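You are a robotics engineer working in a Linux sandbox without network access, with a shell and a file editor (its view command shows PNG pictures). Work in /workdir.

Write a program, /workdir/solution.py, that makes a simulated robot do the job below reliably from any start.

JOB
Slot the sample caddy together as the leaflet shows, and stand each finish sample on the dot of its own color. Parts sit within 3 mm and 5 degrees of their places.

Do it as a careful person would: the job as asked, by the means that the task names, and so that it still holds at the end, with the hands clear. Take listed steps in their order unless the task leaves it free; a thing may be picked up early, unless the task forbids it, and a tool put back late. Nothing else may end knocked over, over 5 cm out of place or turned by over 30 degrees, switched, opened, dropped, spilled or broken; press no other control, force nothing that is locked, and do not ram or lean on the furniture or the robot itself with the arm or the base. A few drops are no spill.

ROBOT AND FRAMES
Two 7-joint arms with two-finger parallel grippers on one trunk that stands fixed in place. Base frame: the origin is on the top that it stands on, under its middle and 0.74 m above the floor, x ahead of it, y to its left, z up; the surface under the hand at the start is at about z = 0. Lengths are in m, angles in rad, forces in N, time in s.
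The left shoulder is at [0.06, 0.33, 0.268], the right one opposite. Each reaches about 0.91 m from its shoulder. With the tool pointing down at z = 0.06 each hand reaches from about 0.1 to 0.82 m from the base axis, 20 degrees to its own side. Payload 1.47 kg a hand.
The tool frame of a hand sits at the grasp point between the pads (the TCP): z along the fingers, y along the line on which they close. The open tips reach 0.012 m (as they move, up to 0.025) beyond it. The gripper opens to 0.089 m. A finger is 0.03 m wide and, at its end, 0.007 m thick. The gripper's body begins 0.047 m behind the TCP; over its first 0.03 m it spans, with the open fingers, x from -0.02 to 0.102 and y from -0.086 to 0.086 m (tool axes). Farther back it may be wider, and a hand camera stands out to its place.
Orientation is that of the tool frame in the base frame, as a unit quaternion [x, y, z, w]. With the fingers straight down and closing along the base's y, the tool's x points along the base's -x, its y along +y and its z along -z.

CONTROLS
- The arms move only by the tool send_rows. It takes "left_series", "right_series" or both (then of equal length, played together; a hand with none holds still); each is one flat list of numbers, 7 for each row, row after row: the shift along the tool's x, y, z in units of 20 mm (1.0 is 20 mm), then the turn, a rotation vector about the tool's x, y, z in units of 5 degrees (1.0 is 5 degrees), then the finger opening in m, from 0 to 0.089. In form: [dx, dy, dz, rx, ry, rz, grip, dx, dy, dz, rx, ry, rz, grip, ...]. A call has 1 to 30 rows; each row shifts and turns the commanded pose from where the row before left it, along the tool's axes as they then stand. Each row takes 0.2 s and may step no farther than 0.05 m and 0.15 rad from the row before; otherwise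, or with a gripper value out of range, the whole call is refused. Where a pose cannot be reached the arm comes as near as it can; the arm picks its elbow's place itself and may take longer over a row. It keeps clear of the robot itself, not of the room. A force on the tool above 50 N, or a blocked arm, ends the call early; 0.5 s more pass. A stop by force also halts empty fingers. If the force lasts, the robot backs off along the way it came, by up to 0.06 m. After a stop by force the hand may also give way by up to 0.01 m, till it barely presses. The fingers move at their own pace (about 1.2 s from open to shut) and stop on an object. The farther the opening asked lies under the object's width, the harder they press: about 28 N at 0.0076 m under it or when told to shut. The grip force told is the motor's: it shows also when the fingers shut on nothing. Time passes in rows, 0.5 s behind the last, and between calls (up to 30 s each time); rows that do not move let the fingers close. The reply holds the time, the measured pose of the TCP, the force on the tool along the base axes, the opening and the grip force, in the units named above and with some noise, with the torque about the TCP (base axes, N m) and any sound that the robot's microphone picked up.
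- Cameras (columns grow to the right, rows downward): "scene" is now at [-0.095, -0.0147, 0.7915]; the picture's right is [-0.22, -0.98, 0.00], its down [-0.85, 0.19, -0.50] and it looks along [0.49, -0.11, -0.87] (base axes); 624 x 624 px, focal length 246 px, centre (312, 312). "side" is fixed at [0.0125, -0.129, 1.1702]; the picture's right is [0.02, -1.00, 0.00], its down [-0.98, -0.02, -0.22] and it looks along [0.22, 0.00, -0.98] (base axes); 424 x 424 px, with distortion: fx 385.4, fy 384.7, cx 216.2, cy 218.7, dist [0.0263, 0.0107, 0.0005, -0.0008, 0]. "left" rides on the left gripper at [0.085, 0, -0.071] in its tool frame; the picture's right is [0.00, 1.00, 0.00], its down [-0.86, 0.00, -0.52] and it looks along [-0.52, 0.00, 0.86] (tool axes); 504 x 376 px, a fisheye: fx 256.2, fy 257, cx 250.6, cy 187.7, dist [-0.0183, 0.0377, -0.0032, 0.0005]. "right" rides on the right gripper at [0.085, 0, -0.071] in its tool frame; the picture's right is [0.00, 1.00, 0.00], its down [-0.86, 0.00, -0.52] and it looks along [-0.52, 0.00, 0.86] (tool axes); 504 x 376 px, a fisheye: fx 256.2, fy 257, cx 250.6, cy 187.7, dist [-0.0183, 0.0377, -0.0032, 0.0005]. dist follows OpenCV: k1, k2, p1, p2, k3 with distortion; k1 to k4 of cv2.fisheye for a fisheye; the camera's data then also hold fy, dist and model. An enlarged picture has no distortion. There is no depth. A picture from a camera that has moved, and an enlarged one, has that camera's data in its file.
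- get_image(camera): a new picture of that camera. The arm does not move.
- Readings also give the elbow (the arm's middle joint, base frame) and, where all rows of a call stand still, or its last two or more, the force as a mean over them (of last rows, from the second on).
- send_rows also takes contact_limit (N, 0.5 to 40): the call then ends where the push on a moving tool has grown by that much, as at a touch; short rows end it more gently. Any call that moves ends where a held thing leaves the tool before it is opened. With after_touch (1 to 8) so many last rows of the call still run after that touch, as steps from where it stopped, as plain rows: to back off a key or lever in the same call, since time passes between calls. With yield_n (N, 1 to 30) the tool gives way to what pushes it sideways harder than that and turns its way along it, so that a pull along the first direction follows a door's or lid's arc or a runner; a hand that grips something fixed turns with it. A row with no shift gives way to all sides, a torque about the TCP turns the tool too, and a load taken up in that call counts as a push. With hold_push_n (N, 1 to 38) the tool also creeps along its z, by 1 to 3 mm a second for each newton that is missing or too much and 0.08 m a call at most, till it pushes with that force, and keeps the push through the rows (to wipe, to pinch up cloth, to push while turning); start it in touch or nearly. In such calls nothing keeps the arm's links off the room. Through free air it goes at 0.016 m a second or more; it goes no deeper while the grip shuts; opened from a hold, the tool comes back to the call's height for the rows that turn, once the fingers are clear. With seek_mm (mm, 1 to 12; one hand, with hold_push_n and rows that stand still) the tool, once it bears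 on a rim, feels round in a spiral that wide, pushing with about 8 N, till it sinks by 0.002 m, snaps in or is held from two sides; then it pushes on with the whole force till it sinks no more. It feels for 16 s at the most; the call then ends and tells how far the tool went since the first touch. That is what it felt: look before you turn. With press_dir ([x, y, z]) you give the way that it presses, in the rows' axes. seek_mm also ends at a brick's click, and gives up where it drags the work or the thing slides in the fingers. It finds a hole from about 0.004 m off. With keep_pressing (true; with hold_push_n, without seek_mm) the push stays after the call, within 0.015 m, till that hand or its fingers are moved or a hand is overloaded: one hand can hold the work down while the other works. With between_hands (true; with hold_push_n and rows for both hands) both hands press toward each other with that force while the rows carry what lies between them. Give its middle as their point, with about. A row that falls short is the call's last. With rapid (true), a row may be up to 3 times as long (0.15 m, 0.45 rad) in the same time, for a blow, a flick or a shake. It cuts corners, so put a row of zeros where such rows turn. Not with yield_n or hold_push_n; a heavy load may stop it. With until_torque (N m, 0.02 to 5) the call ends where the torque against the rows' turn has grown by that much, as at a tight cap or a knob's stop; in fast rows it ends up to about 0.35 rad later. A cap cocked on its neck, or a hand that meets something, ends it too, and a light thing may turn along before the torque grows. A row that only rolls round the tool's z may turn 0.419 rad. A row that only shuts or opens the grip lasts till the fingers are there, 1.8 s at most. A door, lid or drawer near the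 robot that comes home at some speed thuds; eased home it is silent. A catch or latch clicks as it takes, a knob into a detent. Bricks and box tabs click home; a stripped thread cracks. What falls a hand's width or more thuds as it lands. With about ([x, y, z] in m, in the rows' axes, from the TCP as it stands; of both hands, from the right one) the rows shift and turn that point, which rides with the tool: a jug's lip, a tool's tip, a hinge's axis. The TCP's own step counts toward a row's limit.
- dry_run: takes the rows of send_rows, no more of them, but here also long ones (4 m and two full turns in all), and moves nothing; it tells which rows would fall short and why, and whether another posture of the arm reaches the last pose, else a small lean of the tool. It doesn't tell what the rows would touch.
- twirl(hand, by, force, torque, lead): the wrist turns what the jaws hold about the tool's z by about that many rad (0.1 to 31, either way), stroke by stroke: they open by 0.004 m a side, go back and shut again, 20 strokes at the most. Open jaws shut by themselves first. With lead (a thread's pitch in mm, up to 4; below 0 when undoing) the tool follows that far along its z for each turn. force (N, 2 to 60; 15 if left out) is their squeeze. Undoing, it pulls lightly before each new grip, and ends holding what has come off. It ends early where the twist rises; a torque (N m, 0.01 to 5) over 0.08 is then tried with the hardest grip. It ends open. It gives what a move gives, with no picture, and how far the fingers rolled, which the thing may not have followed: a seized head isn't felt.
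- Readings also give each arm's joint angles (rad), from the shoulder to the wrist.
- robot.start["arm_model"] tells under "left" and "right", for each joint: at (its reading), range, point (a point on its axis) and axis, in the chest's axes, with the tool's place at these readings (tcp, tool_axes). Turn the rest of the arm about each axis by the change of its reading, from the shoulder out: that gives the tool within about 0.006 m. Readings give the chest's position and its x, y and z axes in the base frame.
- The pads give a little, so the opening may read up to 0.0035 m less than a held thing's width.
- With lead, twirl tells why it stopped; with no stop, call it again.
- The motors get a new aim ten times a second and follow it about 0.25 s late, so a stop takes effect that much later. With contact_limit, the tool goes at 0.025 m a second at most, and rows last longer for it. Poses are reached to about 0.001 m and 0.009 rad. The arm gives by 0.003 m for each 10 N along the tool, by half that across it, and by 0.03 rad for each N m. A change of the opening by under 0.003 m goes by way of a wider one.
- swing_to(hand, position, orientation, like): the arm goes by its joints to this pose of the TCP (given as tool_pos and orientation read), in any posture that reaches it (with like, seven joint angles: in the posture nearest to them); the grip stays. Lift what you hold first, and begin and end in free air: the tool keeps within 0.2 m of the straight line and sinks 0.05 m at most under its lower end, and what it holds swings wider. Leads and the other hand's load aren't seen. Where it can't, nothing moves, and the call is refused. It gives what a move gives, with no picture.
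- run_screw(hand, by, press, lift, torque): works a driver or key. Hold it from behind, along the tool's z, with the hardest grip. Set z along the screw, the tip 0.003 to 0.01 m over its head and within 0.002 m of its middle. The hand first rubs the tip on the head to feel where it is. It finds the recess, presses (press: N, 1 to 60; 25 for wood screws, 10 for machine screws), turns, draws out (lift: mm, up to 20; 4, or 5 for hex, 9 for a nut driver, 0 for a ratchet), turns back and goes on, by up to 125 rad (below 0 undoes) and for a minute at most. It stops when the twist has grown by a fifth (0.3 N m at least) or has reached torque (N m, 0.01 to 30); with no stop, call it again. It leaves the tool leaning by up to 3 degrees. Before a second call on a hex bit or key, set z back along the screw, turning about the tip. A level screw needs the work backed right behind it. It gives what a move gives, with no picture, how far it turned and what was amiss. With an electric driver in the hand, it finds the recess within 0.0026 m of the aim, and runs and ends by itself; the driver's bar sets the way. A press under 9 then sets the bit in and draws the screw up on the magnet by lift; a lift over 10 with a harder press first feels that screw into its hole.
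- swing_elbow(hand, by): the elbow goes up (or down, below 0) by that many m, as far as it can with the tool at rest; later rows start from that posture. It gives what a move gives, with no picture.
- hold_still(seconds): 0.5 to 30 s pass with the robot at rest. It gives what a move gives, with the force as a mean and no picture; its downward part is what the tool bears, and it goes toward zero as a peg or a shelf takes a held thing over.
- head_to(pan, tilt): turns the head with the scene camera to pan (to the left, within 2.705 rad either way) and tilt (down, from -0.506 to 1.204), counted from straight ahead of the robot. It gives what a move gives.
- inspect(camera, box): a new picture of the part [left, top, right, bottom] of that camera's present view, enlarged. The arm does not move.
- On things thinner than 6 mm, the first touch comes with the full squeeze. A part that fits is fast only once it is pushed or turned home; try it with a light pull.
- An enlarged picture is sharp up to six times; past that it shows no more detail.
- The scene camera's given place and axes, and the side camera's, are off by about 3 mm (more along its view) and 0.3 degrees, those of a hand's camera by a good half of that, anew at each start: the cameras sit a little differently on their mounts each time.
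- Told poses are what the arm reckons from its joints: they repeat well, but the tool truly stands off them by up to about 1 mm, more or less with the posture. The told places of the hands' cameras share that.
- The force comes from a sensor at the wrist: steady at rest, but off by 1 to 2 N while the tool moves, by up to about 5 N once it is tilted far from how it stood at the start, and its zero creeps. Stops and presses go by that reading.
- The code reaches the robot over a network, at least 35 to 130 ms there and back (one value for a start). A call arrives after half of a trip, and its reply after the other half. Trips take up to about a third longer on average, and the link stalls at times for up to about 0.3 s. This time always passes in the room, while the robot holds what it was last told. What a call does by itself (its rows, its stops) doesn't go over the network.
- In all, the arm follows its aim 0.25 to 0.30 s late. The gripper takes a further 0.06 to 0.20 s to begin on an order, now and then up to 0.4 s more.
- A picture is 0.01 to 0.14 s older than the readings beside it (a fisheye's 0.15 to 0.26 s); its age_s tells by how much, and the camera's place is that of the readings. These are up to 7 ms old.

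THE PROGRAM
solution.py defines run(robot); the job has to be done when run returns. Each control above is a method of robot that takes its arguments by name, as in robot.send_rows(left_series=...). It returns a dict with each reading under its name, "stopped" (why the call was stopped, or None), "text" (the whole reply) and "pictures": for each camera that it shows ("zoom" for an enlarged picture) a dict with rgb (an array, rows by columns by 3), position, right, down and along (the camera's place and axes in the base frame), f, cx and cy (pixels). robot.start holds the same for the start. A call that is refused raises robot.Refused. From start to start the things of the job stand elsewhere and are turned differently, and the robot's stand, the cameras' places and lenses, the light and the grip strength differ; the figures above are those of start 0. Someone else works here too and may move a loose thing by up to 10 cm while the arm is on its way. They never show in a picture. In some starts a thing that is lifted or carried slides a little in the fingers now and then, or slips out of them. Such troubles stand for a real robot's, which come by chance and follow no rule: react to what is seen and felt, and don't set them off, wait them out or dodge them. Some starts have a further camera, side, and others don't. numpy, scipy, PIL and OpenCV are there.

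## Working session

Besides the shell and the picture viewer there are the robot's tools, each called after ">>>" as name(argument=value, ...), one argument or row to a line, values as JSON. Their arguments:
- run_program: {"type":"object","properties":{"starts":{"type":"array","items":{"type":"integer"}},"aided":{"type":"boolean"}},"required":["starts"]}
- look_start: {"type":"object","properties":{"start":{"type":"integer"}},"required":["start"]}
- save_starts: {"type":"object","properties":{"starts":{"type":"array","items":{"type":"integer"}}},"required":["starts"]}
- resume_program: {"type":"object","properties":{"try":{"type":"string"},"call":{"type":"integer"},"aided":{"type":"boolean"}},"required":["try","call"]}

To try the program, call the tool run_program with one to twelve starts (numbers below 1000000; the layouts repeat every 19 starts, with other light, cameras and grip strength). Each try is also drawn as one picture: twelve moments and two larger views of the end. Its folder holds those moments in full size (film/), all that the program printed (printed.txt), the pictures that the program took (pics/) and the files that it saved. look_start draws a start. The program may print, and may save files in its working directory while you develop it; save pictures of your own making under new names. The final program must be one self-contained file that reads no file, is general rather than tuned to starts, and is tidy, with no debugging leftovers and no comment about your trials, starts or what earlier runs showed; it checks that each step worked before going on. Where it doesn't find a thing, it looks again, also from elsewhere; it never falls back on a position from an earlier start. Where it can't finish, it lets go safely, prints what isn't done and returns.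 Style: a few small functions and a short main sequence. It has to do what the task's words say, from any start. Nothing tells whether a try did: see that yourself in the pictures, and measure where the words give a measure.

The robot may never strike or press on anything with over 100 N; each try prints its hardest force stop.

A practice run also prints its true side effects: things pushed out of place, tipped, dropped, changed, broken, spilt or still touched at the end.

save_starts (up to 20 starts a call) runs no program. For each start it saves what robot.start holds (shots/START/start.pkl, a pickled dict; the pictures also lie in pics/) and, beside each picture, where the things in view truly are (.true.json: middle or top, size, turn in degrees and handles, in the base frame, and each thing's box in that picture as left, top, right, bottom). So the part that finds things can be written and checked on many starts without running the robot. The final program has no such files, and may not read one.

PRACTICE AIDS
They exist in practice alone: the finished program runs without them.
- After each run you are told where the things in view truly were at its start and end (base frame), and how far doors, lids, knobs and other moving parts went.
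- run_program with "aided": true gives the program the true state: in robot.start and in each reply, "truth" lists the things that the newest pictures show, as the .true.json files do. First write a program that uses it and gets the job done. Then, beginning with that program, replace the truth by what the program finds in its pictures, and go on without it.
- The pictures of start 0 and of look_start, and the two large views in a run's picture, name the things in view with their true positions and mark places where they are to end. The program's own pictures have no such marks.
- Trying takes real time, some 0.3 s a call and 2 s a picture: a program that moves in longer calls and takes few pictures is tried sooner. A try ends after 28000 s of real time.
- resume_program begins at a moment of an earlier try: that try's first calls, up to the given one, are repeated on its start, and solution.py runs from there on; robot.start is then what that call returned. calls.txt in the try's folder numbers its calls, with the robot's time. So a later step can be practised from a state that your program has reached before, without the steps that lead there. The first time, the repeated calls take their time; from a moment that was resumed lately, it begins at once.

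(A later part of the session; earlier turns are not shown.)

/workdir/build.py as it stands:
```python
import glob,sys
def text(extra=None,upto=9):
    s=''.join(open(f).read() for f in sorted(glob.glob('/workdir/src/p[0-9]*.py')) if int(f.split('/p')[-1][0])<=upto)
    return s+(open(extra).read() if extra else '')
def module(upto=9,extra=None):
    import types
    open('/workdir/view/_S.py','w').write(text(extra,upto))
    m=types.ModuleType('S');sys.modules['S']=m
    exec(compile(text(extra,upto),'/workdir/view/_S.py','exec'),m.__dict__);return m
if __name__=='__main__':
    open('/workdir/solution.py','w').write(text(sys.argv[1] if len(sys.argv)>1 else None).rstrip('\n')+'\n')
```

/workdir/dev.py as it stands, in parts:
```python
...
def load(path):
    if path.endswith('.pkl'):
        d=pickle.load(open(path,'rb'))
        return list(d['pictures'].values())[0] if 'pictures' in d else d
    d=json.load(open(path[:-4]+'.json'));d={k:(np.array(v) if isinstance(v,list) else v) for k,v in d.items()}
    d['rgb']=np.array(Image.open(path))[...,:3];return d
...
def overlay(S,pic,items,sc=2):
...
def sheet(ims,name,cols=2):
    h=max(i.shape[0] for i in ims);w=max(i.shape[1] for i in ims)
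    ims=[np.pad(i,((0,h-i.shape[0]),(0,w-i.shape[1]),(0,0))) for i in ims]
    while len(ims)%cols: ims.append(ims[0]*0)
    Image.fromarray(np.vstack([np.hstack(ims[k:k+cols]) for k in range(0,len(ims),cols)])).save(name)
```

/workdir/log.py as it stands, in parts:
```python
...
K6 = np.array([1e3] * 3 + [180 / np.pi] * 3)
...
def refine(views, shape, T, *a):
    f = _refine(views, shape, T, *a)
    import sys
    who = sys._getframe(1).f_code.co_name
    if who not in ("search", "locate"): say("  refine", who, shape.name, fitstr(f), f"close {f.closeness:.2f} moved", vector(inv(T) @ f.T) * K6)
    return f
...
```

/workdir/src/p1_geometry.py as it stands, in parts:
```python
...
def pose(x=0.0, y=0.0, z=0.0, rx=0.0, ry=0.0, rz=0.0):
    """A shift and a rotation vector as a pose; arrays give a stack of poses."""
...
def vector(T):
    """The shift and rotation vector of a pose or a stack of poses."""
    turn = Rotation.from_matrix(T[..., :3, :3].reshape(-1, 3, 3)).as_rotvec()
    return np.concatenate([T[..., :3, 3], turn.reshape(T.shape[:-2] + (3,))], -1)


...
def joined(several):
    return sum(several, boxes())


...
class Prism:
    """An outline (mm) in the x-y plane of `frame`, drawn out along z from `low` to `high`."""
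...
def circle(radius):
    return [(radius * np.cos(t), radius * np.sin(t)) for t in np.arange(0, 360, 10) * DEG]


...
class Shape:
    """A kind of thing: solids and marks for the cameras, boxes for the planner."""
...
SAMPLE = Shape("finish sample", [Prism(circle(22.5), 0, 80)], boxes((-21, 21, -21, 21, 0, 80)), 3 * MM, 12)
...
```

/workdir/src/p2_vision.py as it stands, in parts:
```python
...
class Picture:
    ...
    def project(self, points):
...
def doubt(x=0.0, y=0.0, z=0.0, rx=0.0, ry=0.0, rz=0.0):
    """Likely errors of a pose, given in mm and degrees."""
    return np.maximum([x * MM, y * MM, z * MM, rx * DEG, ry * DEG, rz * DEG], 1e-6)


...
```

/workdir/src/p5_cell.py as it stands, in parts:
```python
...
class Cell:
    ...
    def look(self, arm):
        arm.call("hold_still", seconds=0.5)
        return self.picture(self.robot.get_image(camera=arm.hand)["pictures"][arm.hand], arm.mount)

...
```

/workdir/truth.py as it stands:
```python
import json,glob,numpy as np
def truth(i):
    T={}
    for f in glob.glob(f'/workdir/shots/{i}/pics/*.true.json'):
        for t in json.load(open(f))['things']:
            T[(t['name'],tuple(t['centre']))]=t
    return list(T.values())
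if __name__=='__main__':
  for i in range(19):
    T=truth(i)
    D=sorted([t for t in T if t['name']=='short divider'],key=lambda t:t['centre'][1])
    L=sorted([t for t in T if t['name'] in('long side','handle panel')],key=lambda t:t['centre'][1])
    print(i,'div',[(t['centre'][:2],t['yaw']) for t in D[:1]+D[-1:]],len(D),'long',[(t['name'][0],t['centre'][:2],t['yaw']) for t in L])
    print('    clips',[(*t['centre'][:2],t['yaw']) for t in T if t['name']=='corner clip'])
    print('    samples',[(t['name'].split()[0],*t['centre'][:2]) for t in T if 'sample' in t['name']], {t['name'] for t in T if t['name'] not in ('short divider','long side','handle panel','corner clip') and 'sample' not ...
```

View /workdir/runs/016_start41/film.png

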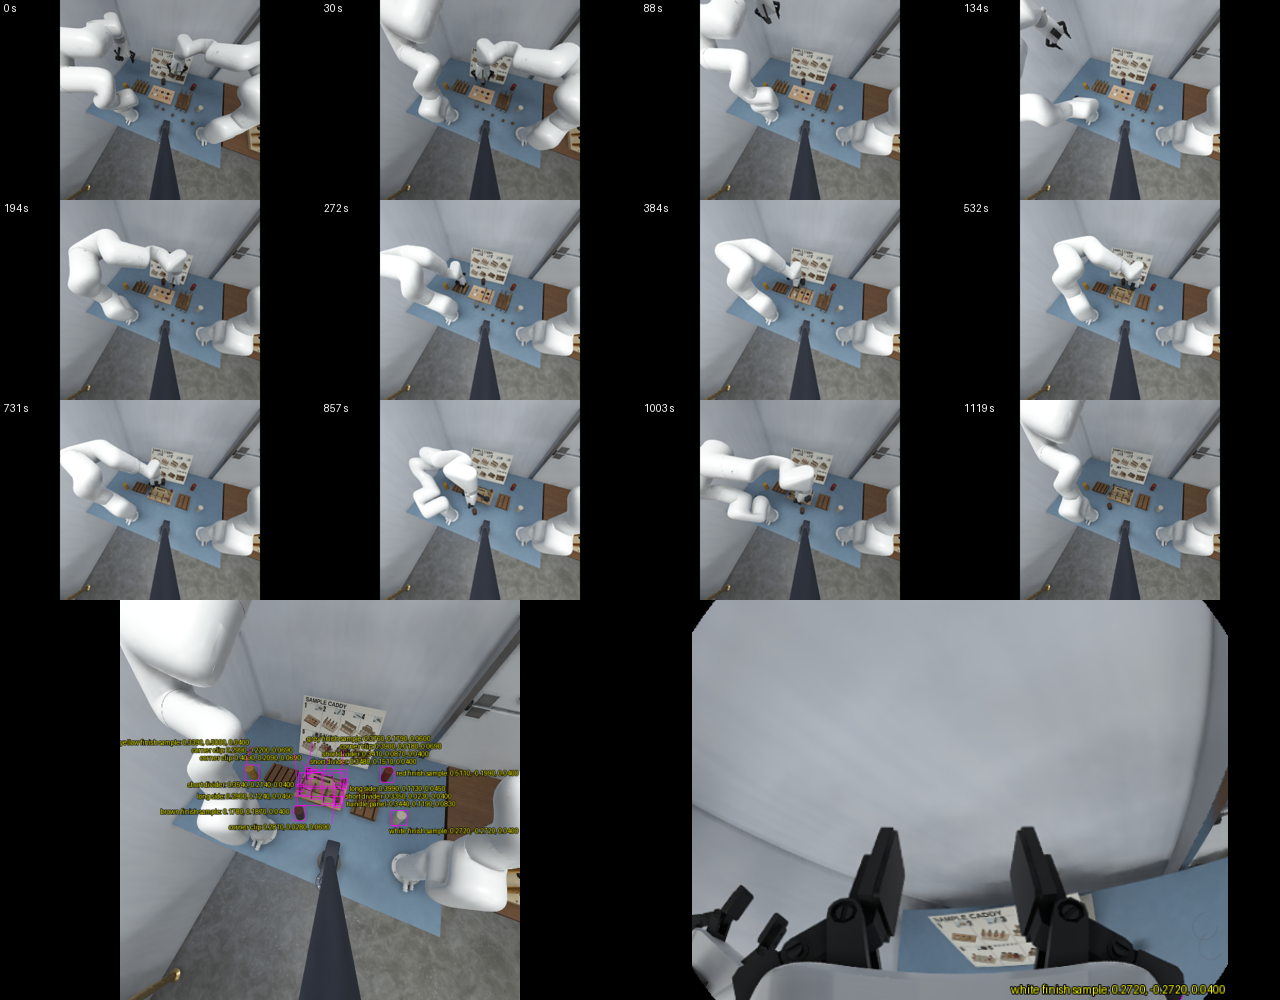

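```bash
cd /workdir && L=runs/016_start41/log.txt; f(){ awk -v a=$1 -v b=$2 '{n=substr($2,2)+0; if($2 ~ /^#/ && n>=a && n<=b) print}' $L | grep -v "picture " | sed -e "s/'press_dir': \[[^]]*\]//" | cut -c1-330; }; f 148 163; echo; f 322 354
```

```text
44 #148     swing_to left 276.7 [356.  144.2 224.3] F [0.4, 0.1, 0.0] gap 0.006 27.7   
45 #151   refine track short divider [355.34 145.44 180.21   0.17   0.02 174.05] share 0.98 shown 0.65 close 0.86 moved [ 0.39 -0.26  0.08  0.13 -0.14 -0.03]
45 #151   refine measure_held short divider [355.61 145.41 180.15  -0.07   0.05 174.04] share 0.99 shown 0.90 close 0.81 moved [ 0.12 -0.25  0.02  0.14  0.01 -0.04]
45 #151   refine track caddy [352.4  113.57  19.93   0.03   0.1   -5.87] share 0.98 shown 0.93 close 0.87 moved [-0.27  0.06 -0.07  0.02  0.1   0.01]
45 #151 line_up tool off home [  -0.14   -0.73 -160.39   -0.04    0.24    0.01] lag [-0.17  0.06 -0.31  0.13  0.13 -0.04]
45 #152     send_rows left 284.6 [355.3 144.5  80.6] F [0.1, -0.1, -0.1] gap 0.006 27.6 {'contact_limit': 6}  
45 #155   refine track short divider [355.22 144.55  36.03  -0.08  -0.11 174.11] share 0.88 shown 0.55 close 0.82 moved [ 0.23 -0.3   0.12  0.03 -0.    0.02]
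45 #155   refine measure_held short divider [355.31 144.43  35.93  -0.1    0.04 174.14] share 0.93 shown 0.68 close 0.81 moved [ 0.13 -0.19  0.02  0.13  0.02  0.05]
45 #155   refine track caddy [352.76 113.24  20.39  -0.05   0.09  -5.91] share 0.96 shown 0.86 close 0.84 moved [ 0.39 -0.29  0.39 -0.05  0.09 -0.04]
45 #155 line_up tool off home [ -0.84   0.39 -15.58  -0.05   0.36  -0.12] lag [-0.41  0.57  0.01 -0.15  0.36  0.01]
45 #156     send_rows left 287.5 [356.8 144.7  73.3] F [0.0, -0.2, 0.2] gap 0.006 27.5 {'contact_limit': 8} stopped in row 2 (left hand): touch 
45 #157     send_rows left 305.3 [350.8 147.6  63.7] F [-4.5, -4.4, 9.9] gap 0.006 27.5 {'hold_push_n': 10, 'seek_mm': 3, }  the left tool went since the first touch: [-0.0049, 0.003, -0.0014]
45 #158     send_rows left 306.5 [350.7 147.6  63.9] F [-1.0, -4.0, 0.8] gap 0.006 27.3 {'contact_limit': 12} stopped in row 1 (left hand): touch 
45 #158 lower True off [-5.37  2.78 -1.32]
45 #159     send_rows left 307.5 [351.2 150.6  63.6] F [0.1, -0.1, 0.2] gap 0.0127 0.0   
45 #160     send_rows left 309.2 [350.5 150.6 195.6] F [0.3, -0.2, 0.1] gap 0.0127 0.0   
45 #160 put done
45 #163   refine track caddy [353.37 114.92  20.17   0.07   0.02  -6.33] share 0.58 shown 0.96 close 0.52 moved [ 0.43  1.73  0.17  0.07  0.02 -0.42]
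45 #163 locate caddy [347.79 115.6   20.44   0.     0.19  -6.46] share 0.97 shown 0.96 close 0.87 moved [-5.18  1.84  0.44 -0.01  0.19 -0.55]
45 #163   refine track short divider [350.63 147.33  20.86   0.1    0.32 173.63] share 0.98 shown 0.92 close 0.87 moved [0.76 0.15 0.43 0.21 0.13 0.09]
45 #163 is_seated True
45 #163 ===== 3 short divider
45 #163 plan short divider at [371.42 297.81  16.   174.03] arm left grip [-0.  0. 45.  0.  0.  0.] q [ 0.04 -0.54  0.05  2.55  0.03  1.14 -0.03] cost 6 None

68 #322     send_rows left 557.6 [ 131.2 -145.    38.3] F [0.5, 0.0, 0.2] gap 0.0448 0.1 {'contact_limit': 6}  
68 #323     send_rows left 559.1 [ 131.2 -144.9   38.4] F [0.4, 0.2, 0.3] gap 0.0232 28.2   
68 #324     send_rows left 560.9 [ 131.5 -144.4  209.4] F [0.4, 0.1, 0.3] gap 0.0232 27.9   
69 #325     swing_to left 563.2 [303.2 217.3 208.4] F [0.4, -0.1, 0.0] gap 0.0232 27.4   
69 #328   refine track corner clip [303.02 215.61 167.98  -0.41   0.24 -96.14] share 0.66 shown 0.53 close 0.56 moved [ 1.1  -0.29 -1.66 -0.13 -0.03  0.22]
69 #328 locate corner clip [303.67 218.53 170.18   1.43   2.01 -96.16] share 0.66 shown 0.49 close 0.63 moved [-1.86  0.02  0.55 -0.2   2.23  0.2 ]
69 #328   refine measure_held corner clip [303.28 216.75 169.61  -0.54   0.43 -96.17] share 0.71 shown 0.72 close 0.63 moved [-0.05 -0.17 -0.03 -0.33 -0.01  0.19]
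70 #328   refine track caddy [347.8  115.41  20.55  -0.1    0.16  -6.4 ] share 0.87 shown 0.71 close 0.77 moved [ 0.49 -0.12  0.55 -0.11  0.15 -0.04]
70 #328 locate caddy [347.8  115.42  20.55  -0.1    0.16  -6.4 ] share 0.87 shown 0.71 close 0.77 moved [ 0.49 -0.11  0.55 -0.11  0.15 -0.04]
70 #328 line_up tool off home [  -0.51   -0.23 -111.16    0.41    0.07   -0.27] lag [-0.17  0.12  0.31  0.24 -0.04 -0.04]
70 #329     send_rows left 570.3 [303.6 217.  115.6] F [0.4, 0.2, 0.1] gap 0.0232 27.5 {'contact_limit': 6}  
70 #332   refine track corner clip [303.81 216.35  74.77   0.94   0.47 -96.34] share 0.62 shown 0.53 close 0.50 moved [ 0.63 -0.27 -1.41  0.06  1.23  0.03]
71 #332 locate corner clip [303.9  216.38  78.34 -13.9  -12.24 -95.44] share 0.78 shown 0.50 close 0.65 moved [  0.61  -0.17   2.17  -0.31 -16.11   0.23]
71 #332   refine measure_held corner clip [303.95 216.34  78.35 -13.84 -12.3  -95.41] share 0.81 shown 0.80 close 0.67 moved [ 0.03 -0.12 -0.   -0.19  0.    0.29]
71 #332   refine track caddy [347.86 115.65  20.22  -0.06   0.19  -6.41] share 0.87 shown 0.72 close 0.75 moved [ 0.03  0.24  0.22 -0.07  0.18 -0.01]
71 #332 locate caddy [347.86 115.66  20.23  -0.06   0.19  -6.41] share 0.87 shown 0.72 close 0.75 moved [ 0.03  0.25  0.23 -0.07  0.18 -0.01]
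71 #332 line_up tool off home [ 15.11  -0.54 -18.52  -0.2  -16.37  -0.41] lag [ 0.13 -0.41 -0.26 -0.09 -0.23 -0.27]
71 #333     send_rows left 574.6 [302.8 207.2 108. ] F [-0.1, -0.2, 2.3] gap 0.0228 27.8 {'contact_limit': 8} stopped in row 4 (left hand): touch 
71 #334     send_rows left 578.5 [302.1 204.8 100.9] F [0.4, -0.4, 1.3] gap 0.0228 28.1 {'hold_push_n': 10, 'seek_mm': 3, } stopped in row 1 (left hand): it sank and bears again, or is held from two sides; the commanded pose is now the measured one the left tool went since the first touch: [-0.0008, -0.002, -0.0069]
71 #335     send_rows left 579.6 [302.1 204.8 100.3] F [0.4, 0.7, 0.5] gap 0.0228 28.4 {'contact_limit': 12} stopped in row 1 (left hand): touch 
71 #335 lower False off [-0.94 -2.88  6.66]
71 #336     send_rows left 580.5 [301.9 204.5 111.3] F [0.6, -1.1, -1.1] gap 0.0228 28.0   
71 #339   refine track corner clip [303.16 213.75  75.46   0.1    0.22 -96.44] share 0.91 shown 0.34 close 0.72 moved [ 0.37 -0.25 -0.77 -0.24  0.42  0.31]
71 #339   refine measure_held corner clip [303.29 214.05  76.23  -0.3   -0.02 -96.39] share 0.87 shown 0.80 close 0.69 moved [ 0.06 -0.16 -0.   -0.32  0.01  0.35]
72 #339   refine track caddy [347.27 115.55  20.37   0.19  -0.08  -6.14] share 0.68 shown 0.59 close 0.50 moved [-0.58 -0.17  0.37  0.2  -0.07  0.27]
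72 #339 locate caddy [347.28 115.37  20.22   0.19  -0.11  -6.13] share 0.68 shown 0.58 close 0.50 moved [-0.55 -0.34  0.22  0.2  -0.1   0.29]
72 #339 line_up tool off home [  2.53   0.61 -17.76   0.02  -0.35   0.28] lag [-0.3  -0.26 -0.15 -0.09  0.1   0.07]
72 #340     send_rows left 583.6 [301.1 205.7 110.2] F [0.1, -2.6, 0.4] gap 0.0228 28.3 {'contact_limit': 8} stopped in row 2 (left hand): touch 
72 #341     send_rows left 591.7 [301.7 208.4  99. ] F [0.3, -1.0, 1.7] gap 0.0228 27.9 {'hold_push_n': 10, 'seek_mm': 3, } stopped in row 1 (left hand): it sank and bears again, or is held from two sides; the commanded pose is now the measured one the left tool went since the first touch: [0.0004, 0.0027, -0.0111]
72 #342     send_rows left 592.8 [301.7 207.9  98.7] F [0.3, 0.0, 1.3] gap 0.0228 28.3 {'contact_limit': 12} stopped in row 1 (left hand): touch 
72 #342 lower False off [0.1  0.82 4.76]
72 #343     send_rows left 593.6 [301.3 207.9 111.6] F [0.5, -1.4, -1.3] gap 0.0228 28.3   
72 #346   refine track corner clip [303.7  217.11  75.74   1.14   0.14 -96.83] share 0.97 shown 0.40 close 0.69 moved [ 0.9  -0.14 -0.3  -0.21  0.18  0.28]
72 #346   refine measure_held corner clip [303.88 217.63  76.08   0.97   0.04 -96.73] share 0.80 shown 0.81 close 0.55 moved [ 0.36 -0.03  0.03 -0.24  0.02  0.38]
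72 #346   refine track caddy [346.79 117.61  20.05   0.13   0.19  -6.45] share 0.65 shown 0.58 close 0.49 moved [-0.69  2.    0.05  0.12  0.2  -0.31]
73 #346 locate caddy [346.79 117.81  20.08   0.17   0.19  -6.45] share 0.67 shown 0.58 close 0.49 moved [-0.72  2.2   0.08  0.16  0.2  -0.31]
73 #346 line_up tool off home [  3.16  -0.1  -17.68  -0.94   0.52   0.09] lag [-0.11 -0.1   0.32 -0.1  -0.06  0.07]
73 #347     send_rows left 596.8 [303.  209.1 109.5] F [0.8, -1.4, -0.5] gap 0.0228 28.1 {'contact_limit': 8} stopped in row 2 (left hand): touch 
73 #348     send_rows left 614.4 [299.4 212.5  97.2] F [-1.6, -5.1, 8.3] gap 0.0228 27.6 {'hold_push_n': 10, 'seek_mm': 3, }  the left tool went since the first touch: [-0.0026, 0.0028, -0.0025]
73 #349     send_rows left 615.5 [299.3 211.   96.1] F [-0.9, -1.9, 0.3] gap 0.0232 27.9 {'contact_limit': 12} stopped in row 1 (left hand): touch 
73 #349 lower True off [-2.63  1.24  2.36]
73 #350     send_rows left 616.8 [299.2 211.5  96.6] F [0.5, -0.1, 0.5] gap 0.03 0.0   
73 #351     send_rows left 618.2 [299.  211.4 199.1] F [0.4, 0.0, 0.3] gap 0.03 0.0   
73 #351 put done
73 #354   refine track caddy [344.28 118.88  20.07  -0.13   0.1   -5.71] share 0.89 shown 0.73 close 0.76 moved [-2.64  0.97  0.07 -0.14  0.09  0.74]
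73 #354   refine track corner clip [299.58 219.83  56.92   0.33   0.17 -94.98] share 0.85 shown 0.89 close 0.67 moved [ 0.08  0.42 -1.    0.17  0.45  0.73]
73 #354 locate corner clip [299.57 219.83  56.92   0.28   0.13 -95.03] share 0.86 shown 0.89 close 0.66 moved [ 0.08  0.41 -1.01  0.17  0.4   0.68]
73 #354 is_seated True
73 #354 ===== 10 corner clip
73 #354 plan corner clip at [ 129.63 -232.83   -0.     36.41] arm left grip [ -6.47   0.    38.15   0.   -15.     0.  ] q [1.15 0.2  0.14 1.89 0.27 0.98 1.78] cost 16 [-0.13 -0.42 -0.63]
```

```bash
cd /workdir && L=runs/016_start41/log.txt; f(){ awk -v a=$1 -v b=$2 '{n=substr($2,2)+0; if($2 ~ /^#/ && n>=a && n<=b) print}' $L | grep -v "picture " | sed -e "s/'press_dir': \[[^]]*\]//" | cut -c1-200; }; f 379 427 | grep -v swing_to; echo; f 494 502
```

```text
79 #381     send_rows left 665.2 [209.1 130.4 257.2] F [0.2, 0.0, 0.1] gap 0.0652 0.1   
79 #383   refine track finish sample [209.9  130.09  -0.07   0.05  -0.13   1.77] share 0.72 shown 0.97 close 0.79 moved [ 0.88 -0.39 -0.07  0.05 -0.13  1.86]
79 #383 locate finish sample [210.3  130.14  -0.04   0.01  -0.09  -3.58] share 0.64 shown 0.97 close 0.80 moved [ 1.28 -0.34 -0.04  0.01 -0.09 -3.49]
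80 #384     send_rows left 672.5 [209.6 130.1 131.9] F [0.3, 0.0, 0.2] gap 0.0652 0.0 {'contact_limit': 6}  
80 #386   refine track finish sample [210.15 130.08  -0.37   0.04  -0.43   4.91] share 0.86 shown 0.99 close 0.77 moved [ 0.25 -0.01 -0.3  -0.   -0.3   3.14]
80 #386 locate finish sample [210.15 130.08  -0.37   0.04  -0.43   4.89] share 0.86 shown 0.99 close 0.77 moved [ 0.25 -0.01 -0.3  -0.   -0.3   3.12]
80 #387     send_rows left 676.3 [209.1 130.4  86.7] F [0.1, 0.0, 0.1] gap 0.0652 0.1 {'contact_limit': 6}  
80 #388     send_rows left 678.3 [209.1 130.4  86.8] F [0.2, -0.1, 0.4] gap 0.0448 27.5   
80 #389     send_rows left 680.1 [208.7 129.9 256.4] F [0.4, -0.1, -0.9] gap 0.0448 26.8   
80 #393   refine track finish sample [ 376.11  180.34  169.09   -0.53    0.54 -155.66] share 0.78 shown 0.88 close 0.63 moved [ 0.62 -0.71 -1.25 -0.26 -0.05  0.02]
81 #393 locate finish sample [ 375.93  180.26  168.98   -0.67    0.48 -155.66] share 0.78 shown 0.88 close 0.64 moved [ 0.82 -0.71 -1.36 -0.24 -0.16  0.02]
81 #393   refine measure_held finish sample [ 376.69  180.58  170.32   -0.5     0.63 -155.72] share 0.75 shown 0.90 close 0.54 moved [-0.01 -0.69 -0.02 -0.31 -0.01 -0.03]
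81 #393   refine track caddy [344.59 118.51  20.57  -0.01  -0.07  -5.58] share 0.90 shown 0.80 close 0.77 moved [ 0.6  -0.56  0.57 -0.   -0.07  0.04]
81 #393 line_up tool off home [  -0.07   -0.27 -149.61    0.51   -0.25    0.21] lag [-0.09 -0.3  -0.23  0.16 -0.17  0.14]
81 #394     send_rows left 690.2 [377.9 180.  173.4] F [0.4, 0.0, -0.9] gap 0.0448 26.7 {'contact_limit': 6}  
81 #397   refine track finish sample [ 377.71  179.71   85.24    0.19   -0.17 -155.67] share 0.80 shown 0.87 close 0.64 moved [ 0.46 -0.56 -1.15 -0.16 -0.01  0.03]
82 #397 locate finish sample [ 377.6   179.65   85.17    0.09   -0.2  -155.66] share 0.80 shown 0.87 close 0.64 moved [ 0.59 -0.55 -1.22 -0.15 -0.09  0.03]
82 #397   refine measure_held finish sample [ 378.22  179.82   86.38    0.23   -0.42 -155.68] share 0.84 shown 0.97 close 0.58 moved [-0.05 -0.45 -0.02  0.03 -0.02  0.01]
82 #397   refine track caddy [344.81 118.92  20.19   0.04  -0.04  -5.65] share 0.93 shown 0.81 close 0.76 moved [ 0.18  0.43  0.19  0.05 -0.03 -0.07]
82 #397 line_up tool off home [ -0.63  -0.91 -66.15  -0.43   0.1    0.1 ] lag [-0.31 -0.7   0.19 -0.03  0.1   0.21]
82 #398     send_rows left 696.5 [378.8 180.1 106.7] F [-0.2, 0.8, 1.2] gap 0.0448 26.9 {'contact_limit': 8} stopped in row 4 (left hand): touch 
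82 #398 lower True off [-0.08  0.6  -0.75]
82 #399     send_rows left 697.7 [378.8 180.1 106.7] F [0.2, 0.1, 0.1] gap 0.0517 0.1   
82 #400     send_rows left 698.9 [378.8 179.9 193.8] F [0.4, 0.3, 0.3] gap 0.0517 0.1   
82 #400 put done
83 #403   refine track caddy [344.79 118.61  20.45  -0.    -0.14  -5.58] share 0.93 shown 0.90 close 0.73 moved [ 0.01 -0.3   0.45  0.   -0.14  0.07]
83 #403   refine track finish sample [ 379.46  180.93   17.95    1.36    0.35 -155.49] share 0.91 shown 0.57 close 0.82 moved [-1.51 -0.73 -2.58 -0.11  0.88  0.08]
83 #403 is_seated False
83 #403 plan finish sample at [ 379.46  180.93   17.95 -155.49] arm left grip [-0.  0. 87.  0.  0.  0.] q [ 0.41 -0.43  0.04  2.37  0.    1.19  0.87] cost 7 [ 0.18  0.01 -0.14]
83 #405     send_rows left 703.3 [378.5 180.2 257.5] F [0.5, 0.0, 0.1] gap 0.0648 0.0   
83 #407   refine track finish sample [ 380.15  181.51   17.96    1.36    0.41 -155.07] share 0.89 shown 0.78 close 0.71 moved [-0.87 -0.25 -0.01 -0.05  0.02  0.43]
83 #408     send_rows left 709.8 [378.9 180.7 149.2] F [0.3, 0.1, 0.2] gap 0.0648 0.1 {'contact_limit': 6}  
83 #410   refine track finish sample [ 379.9   181.43   18.05    1.38    0.45 -153.83] share 0.93 shown 0.73 close 0.78 moved [ 0.26 -0.03  0.1  -0.03  0.02  1.24]
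83 #411     send_rows left 713.5 [378.1 180.7 104.7] F [0.1, 0.2, 0.2] gap 0.0648 0.0 {'contact_limit': 6}  
83 #412     send_rows left 715.5 [378.1 180.6 104.9] F [0.2, 0.1, 0.3] gap 0.0448 27.2   
83 #413     send_rows left 717.3 [378.7 180.8 257.2] F [0.5, 0.2, -0.9] gap 0.0448 27.4   
84 #417   refine track finish sample [ 377.52  179.18  170.28    0.05    0.09 -155.54] share 0.68 shown 0.90 close 0.57 moved [ 0.99 -0.07  0.24  0.19  0.08 -0.03]
85 #417 locate finish sample [ 375.79  178.53  171.92   -4.65   -0.35 -155.43] share 0.82 shown 0.86 close 0.61 moved [ 2.84 -0.21  1.88 -0.22 -3.29  0.01]
85 #417   refine measure_held finish sample [ 378.35  179.49  170.06   -0.05    0.2  -155.59] share 0.56 shown 0.97 close 0.46 moved [ 0.11 -0.01  0.01  0.09  0.02 -0.08]
85 #417   refine track caddy [344.73 118.71  20.62   0.1   -0.01  -5.62] share 0.91 shown 0.80 close 0.76 moved [-0.07  0.09  0.62  0.1  -0.01 -0.04]
85 #417 line_up tool off home [  -0.4    -0.41 -149.21   -0.04   -0.02   -0.02] lag [-0.14  0.24  0.07  0.14  0.02 -0.06]
85 #418     send_rows left 725.0 [377.9 179.6 173.2] F [0.3, 0.1, -1.1] gap 0.0448 27.0 {'contact_limit': 6}  
85 #421   refine track finish sample [ 377.11  179.52   86.93   -0.55   -0.14 -155.51] share 0.71 shown 0.86 close 0.63 moved [ 1.02 -0.04  0.58  0.26 -0.38 -0.01]
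86 #421 locate finish sample [ 375.42  178.82   86.93   -2.3    -0.46 -155.43] share 0.78 shown 0.86 close 0.63 moved [ 2.85 -0.11  0.58  0.22 -1.66  0.05]
86 #421   refine measure_held finish sample [ 377.97  179.9    86.35   -0.05    0.1  -155.55] share 0.56 shown 0.97 close 0.49 moved [ 0.08 -0.02  0.01  0.17  0.02 -0.05]
86 #421   refine track caddy [344.75 118.73  20.38   0.04  -0.09  -5.64] share 0.92 shown 0.81 close 0.75 moved [ 0.02  0.02  0.38  0.05 -0.08 -0.03]
86 #421 line_up tool off home [ -0.16  -0.71 -65.86  -0.03  -0.06  -0.08] lag [-0.18 -0.5   0.39 -0.04 -0.02 -0.02]
86 #422     send_rows left 731.2 [377.4 179.4 105. ] F [0.0, -0.1, 0.9] gap 0.0448 27.2 {'contact_limit': 8} stopped in row 4 (left hand): touch 
86 #422 lower True off [-0.74  0.12 -2.33]
86 #423     send_rows left 732.8 [378.7 179.9 105.1] F [0.4, 0.0, 0.1] gap 0.0519 0.1   
86 #424     send_rows left 734.1 [377.8 178.9 193.5] F [0.7, -0.1, 0.4] gap 0.0519 0.0   
86 #424 put done
86 #427   refine track caddy [344.67 118.61  20.37  -0.02  -0.13  -5.61] share 0.91 shown 0.90 close 0.74 moved [-0.07 -0.13  0.37 -0.01 -0.13  0.04]
87 #427   refine track finish sample [ 377.85  179.74   17.76    1.9     0.29 -155.58] share 0.90 shown 0.59 close 0.81 moved [ 0.36 -0.3  -2.66  0.01  1.27  0.02]
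87 #427 is_seated True
87 #427 ===== 12 finish sample
89 #427 plan finish sample at [499.07 131.63  -0.     0.17] arm left grip [-0.  0. 87.  0.  0.  0.] q [ 0.44  0.02 -0.01  1.93  0.    1.19  0.95] cost 6 [-0.42 -0.75 -0.98]

104 #494     swing_to left 856.7 [139.9 128.1 257.1] F [-0.2, 0.1, -0.3] gap 0.0519 0.0   
104 #495     swing_to left 857.5 [140.  127.8 257.4] F [0.3, 0.1, 0.0] gap 0.0519 0.0   
104 #496     send_rows left 858.8 [140.  127.8 257.3] F [0.3, 0.0, 0.0] gap 0.0648 0.1   
104 #498   refine track finish sample [138.78 127.7   -0.09   0.22  -0.09  95.64] share 0.97 shown 0.97 close 0.76 moved [ 0.11  0.93 -0.09  0.08 -0.19  5.64]
105 #499     send_rows left 866.4 [138.8 127.5 131.9] F [0.3, 0.1, 0.2] gap 0.0648 0.1 {'contact_limit': 6}  
105 #501   refine track finish sample [138.61 127.77  -0.16   0.32  -0.22  90.67] share 0.51 shown 0.99 close 0.41 moved [ 0.08  0.17 -0.07 -0.03 -0.15 -4.96]
105 #501 locate finish sample [138.6  127.76  -0.16   0.32  -0.22  90.91] share 0.51 shown 0.99 close 0.42 moved [ 0.07  0.17 -0.07 -0.04 -0.15 -4.73]
105 #501 search finish sample [103.96 184.3   -0.     0.     0.    -0.12] share 0.81 shown 0.86
106 #502     send_rows left 869.9 [138.9 127.5 191. ] F [0.6, -0.1, 0.2] gap 0.0648 0.1   
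106 #502 take FAILED the finish sample is not where it was
106 #502 make_way FAILED the finish sample is not where it was
109 #502 plan finish sample at [103.96 184.3   -0.    -0.12] arm right grip [ 6.21  0.   86.18  0.   15.    0.  ] q [ 1.56 -0.18  0.02  2.22 -0.17  0.88  0.63] cost 8 [-0.04 -0.43 -0.71]
```

```bash
cd /workdir && cat > t5.py <<'EOF'
import build,dev,sys,re,glob,numpy as np,cv2
S=build.module();K6=dev.K6
run='runs/016_start41'
def crop(p,im,T,r,sc):
    u,v=(p.project(T[:3,3])*sc).astype(int)
    im=np.pad(im,((r,r),(r,r),(0,0)));return im[v:v+2*r,u:u+2*r]
ims=[]
for n in (327,331,338,345):
  for k in (n,n+1):
    p,c=dev.look(S,f'{run}/look_{k:04d}.pkl')
    name,held=c.d['load']['left'];T=c.d['tools']['left']@held
    sc=4 if k==n else 2
    im=dev.overlay(S,p,[(S.CLIP,T,p.screens)],sc)
    ims.append(crop(p,im,T@S.pose(z=0.011),190,sc))
dev.sheet(ims[0::2]+ims[1::2],'view/a.png',4)
EOF
python3 t5.py
```

```text
(no output)
```

View /workdir/view/a.png

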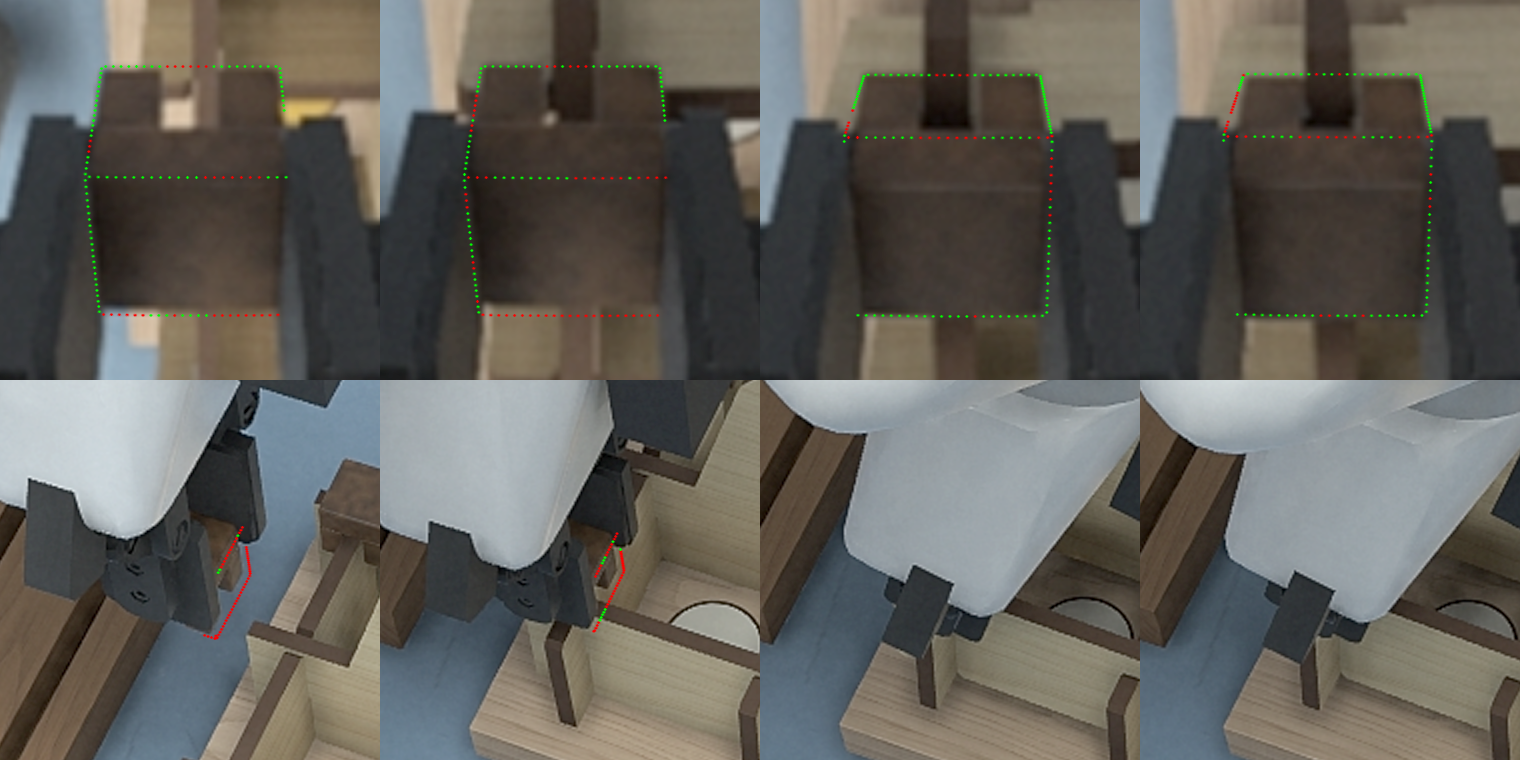

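```bash
cd /workdir && cat > t5.py <<'EOF'
import build,dev,sys,re,glob,numpy as np,cv2
S=build.module();K6=dev.K6
run='runs/016_start41'
def crop(p,im,T,r,sc):
    u,v=(p.project(T[:3,3])*sc).astype(int)
    im=np.pad(im,((r,r),(r,r),(0,0)));return im[v:v+2*r,u:u+2*r]
ims=[]
for k,sc,T in ((386,3,S.pose(0.2101,0.1301)),(396,2,None),(397,1.5,None),(426,4,S.pose(0.3780,0.1797,0.02)),(427,2,S.pose(0.3780,0.1797,0.02)),(501,3,S.pose(0.104,0.1843))):
    p,c=dev.look(S,f'{run}/look_{k:04d}.pkl')
    if T is None: name,held=c.d['load']['left'];T=c.d['tools']['left']@held
    im=dev.overlay(S,p,[(S.SAMPLE,T,p.screens+S.joined(t.boxes for t in c.caddy[1:]))],sc)
    ims.append(crop(p,im,T@S.pose(z=0.05),250,sc))
dev.sheet(ims,'view/a.png',3)
EOF
python3 t5.py; grep calibrate runs/016_start41/log.txt | cut -c1-220; python3 -c "
import json,glob
for t in json.load(open(glob.glob('/workdir/shots/3/pics/*scene.true.json')[0])): print(t) if 'sample' in str(t) or 'clip' in str(t) else 0" | cut -c1-250 | sed -n '1p;6p'
```

```text
4 #16   refine calibrate base [352.25 113.69  20.     0.     0.    -6.  ] share 1.00 shown 1.00 close 0.97 moved [3.01 1.69 0.   0.   0.   0.05]
4 #16 calibrate left base [352.25 113.69  20.     0.     0.    -6.  ] mount [ 2.71 -1.04  0.36 -0.02  0.12  0.03]
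6 #29   refine calibrate base [351.85 114.08  20.     0.     0.    -5.98] share 1.00 shown 0.99 close 0.97 moved [-0.49  1.18 -0.    0.    0.    0.  ]
6 #29 calibrate right base [351.85 114.08  20.     0.     0.    -5.98] mount [ 0.61  1.15 -1.78  0.1   0.13  0.05]
39 #83   refine calibrate_scene base [351.85 114.08  20.     0.     0.    -5.98] share 0.95 shown 1.00 close 0.93 moved [-0. -0.  0.  0. -0.  0.]
39 #83 calibrate_scene [-2.69 -2.22  2.9  -0.06  0.27 -0.13]
```

View /workdir/view/a.png

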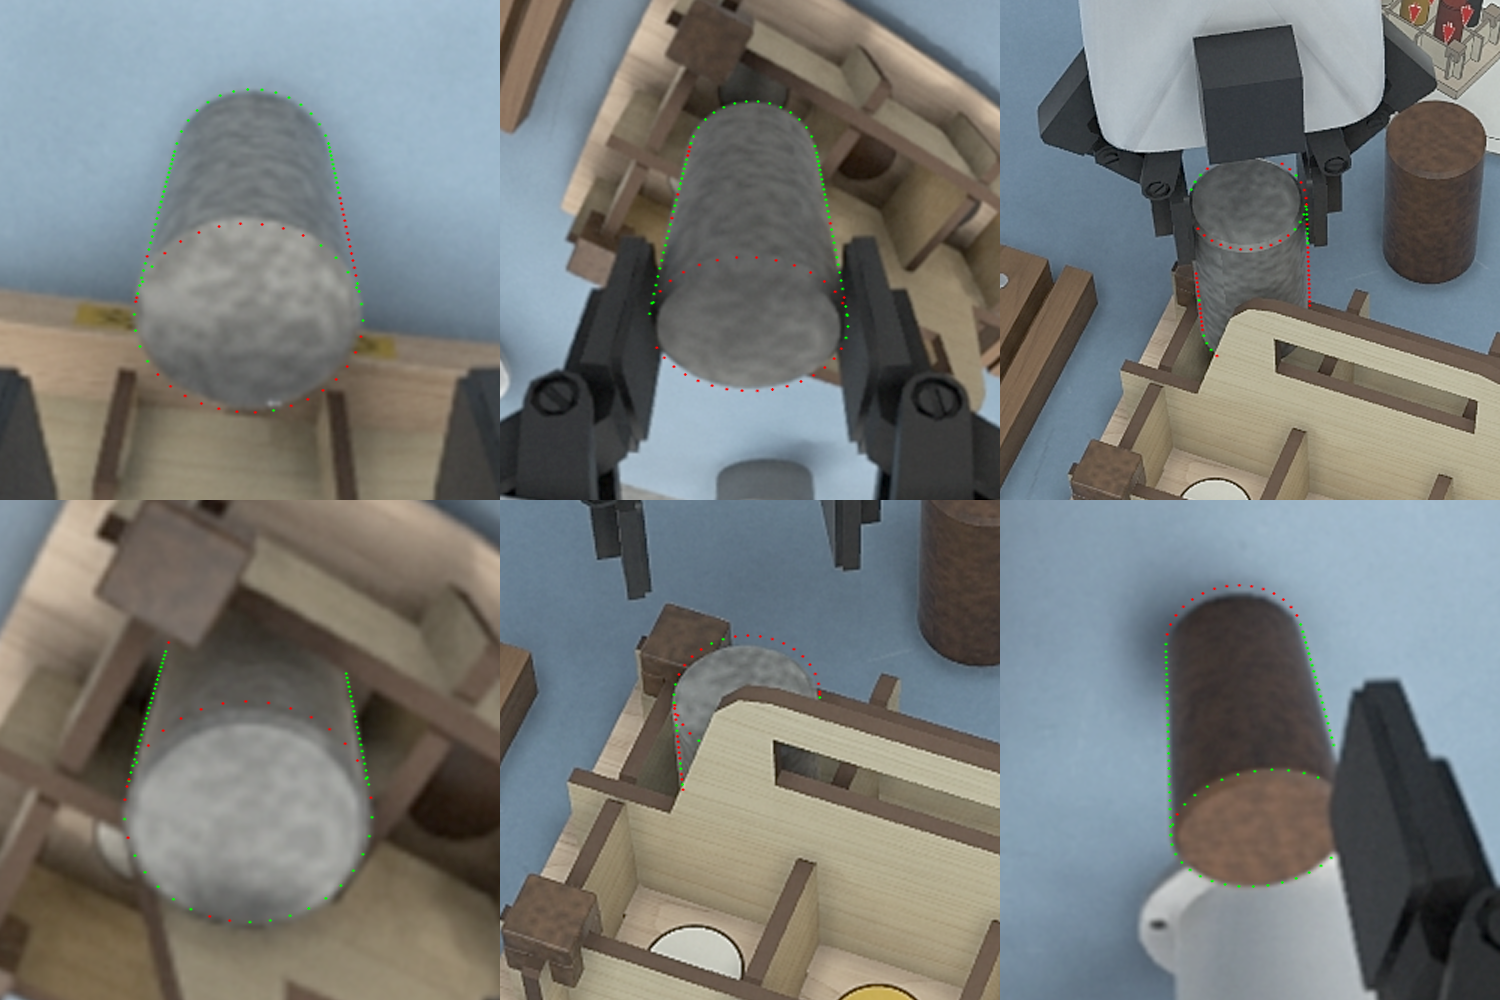

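```bash
cd /workdir && cat > t5.py <<'EOF'
import build,dev,sys,re,glob,numpy as np,cv2
S=build.module();K6=dev.K6
run='runs/016_start41'
def crop(p,im,T,r,sc):
    u,v=(p.project(T[:3,3])*sc).astype(int)
    im=np.pad(im,((r,r),(r,r),(0,0)));return im[v:v+2*r,u:u+2*r]
ims=[]
for k,sc,T in ((397,6,S.pose(0.499,0.131,0.075)),(397,6,S.pose(0.378,0.18,0.160)),(397,6,S.pose(0.499,0.131,0.0)),(386,6,S.pose(0.2101,0.1301,0.08))):
    p,c=dev.look(S,f'{run}/look_{k:04d}.pkl')
    im=dev.overlay(S,p,[],sc)
    ims.append(crop(p,im,T,330,sc))
dev.sheet(ims,'view/a.png',2)
sets={'grey':((383,386),S.pose(0.2101,0.1301)),'brown':((431,434),S.pose(0.4995,0.131)),'b2':((453,456),S.pose(0.1397,0.1276)),'b3':((475,478),S.pose(0.1442,-0.1303))}
import os
print([f[-8:-4] for f in sorted(glob.glob(run+'/look_04[2-8]*'))])
for name,(ks,T) in sets.items():
    if not all(os.path.exists(f'{run}/look_{k:04d}.pkl') for k in ks): continue
    views=[]
    for k in ks:
        p,c=dev.look(S,f'{run}/look_{k:04d}.pkl');views.append((p,p.screens+S.joined(t.boxes for t in c.caddy)))
    for r,h in ((22.5,80),(22,80),(21.5,80),(22.5,79),(22,79),(22,78)):
        sh=S.Shape('s',[S.Prism(S.circle(r),0,h)],S.SAMPLE.boxes,0.003)
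        f=S.refine(views,sh,T,S.doubt(3,3,0,0,0,0),0.003)
        print(name,r,h,S.vector(f.T)[:3]*1e3,'%.2f %.2f'%(f.share,f.closeness))
EOF
python3 t5.py; ls shots/3 shots/3/pics; head -c 600 shots/3/pics/*scene.true.json; python3 -c "
from truth import truth
for t in truth(3): print(t['name'],t['centre'],t.get('size'))" | sed -n '7,9p;12,13p'
```

```text
['0420', '0421', '0426', '0427', '0431', '0434', '0441', '0442', '0445', '0446', '0454', '0457', '0463', '0464', '0467', '0468', '0475', '0478', '0485', '0486', '0489']
grey 22.5 80 [210.23 130.04  -0.  ] 0.87 0.70
grey 22 80 [209.32 130.11  -0.  ] 0.94 0.75
grey 21.5 80 [208.83 130.05   0.  ] 0.92 0.68
grey 22.5 79 [210.26 130.04  -0.  ] 0.85 0.74
grey 22 79 [209.55 130.07   0.  ] 0.95 0.76
grey 22 78 [209.74 130.06   0.  ] 0.92 0.77
brown 22.5 80 [499.89 130.51   0.  ] 0.90 0.74
brown 22 80 [500.56 130.87   0.  ] 0.93 0.76
brown 21.5 80 [500.89 131.13   0.  ] 0.88 0.55
brown 22.5 79 [500.18 130.63  -0.  ] 0.94 0.81
brown 22 79 [500.57 130.86   0.  ] 0.95 0.74
brown 22 78 [500.54 130.84   0.  ] 0.91 0.72
b3 22.5 80 [ 144.35 -130.34   -0.  ] 0.98 0.81
b3 22 80 [ 144.59 -130.6     0.  ] 0.98 0.83
b3 21.5 80 [ 145.14 -131.2     0.  ] 0.90 0.63
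b3 22.5 79 [ 144.21 -130.19   -0.  ] 0.99 0.86
b3 22 79 [ 144.46 -130.46    0.  ] 0.99 0.80
b3 22 78 [ 144.47 -130.48    0.  ] 0.99 0.77
shots/3:
pics
start.pkl

shots/3/pics:
000_left.json
000_left.png
000_left.true.json
000_right.json
000_right.png
000_right.true.json
000_scene.json
000_scene.png
000_scene.true.json
000_side.json
000_side.png
000_side.true.json
{"time_s": 0.0, "things": [{"name": "short divider", "centre": [0.372, 0.298, 0.036], "size": [0.144, 0.006, 0.06], "yaw": -6.0, "tilt": 0, "foot_top_z": [0.006, 0.066], "box": [250, 243, 275, 289]}, {"name": "short divider", "centre": [0.376, 0.337, 0.036], "size": [0.144, 0.006, 0.06], "yaw": -6.0, "tilt": 0, "foot_top_z": [0.006, 0.066], "box": [238, 239, 263, 284]}, {"name": "short divider", "centre": [0.38, 0.377, 0.036], "size": [0.144, 0.006, 0.06], "yaw": -6.0, "tilt": 0, "foot_top_z": [0.006, 0.066], "box": [226, 235, 252, 279]}, {"name": "short divider", "centre": [0.384, 0.417, 0.03handle panel [0.323, -0.165, 0.069] [0.226, 0.006, 0.125]
corner clip [0.195, 0.058, 0.011] [0.023, 0.023, 0.022]
corner clip [0.16, -0.042, 0.011] [0.023, 0.023, 0.022]
white finish sample [0.272, -0.272, 0.04] [0.045, 0.045, 0.08]
yellow finish sample [0.339, 0.508, 0.04] [0.045, 0.045, 0.08]
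```

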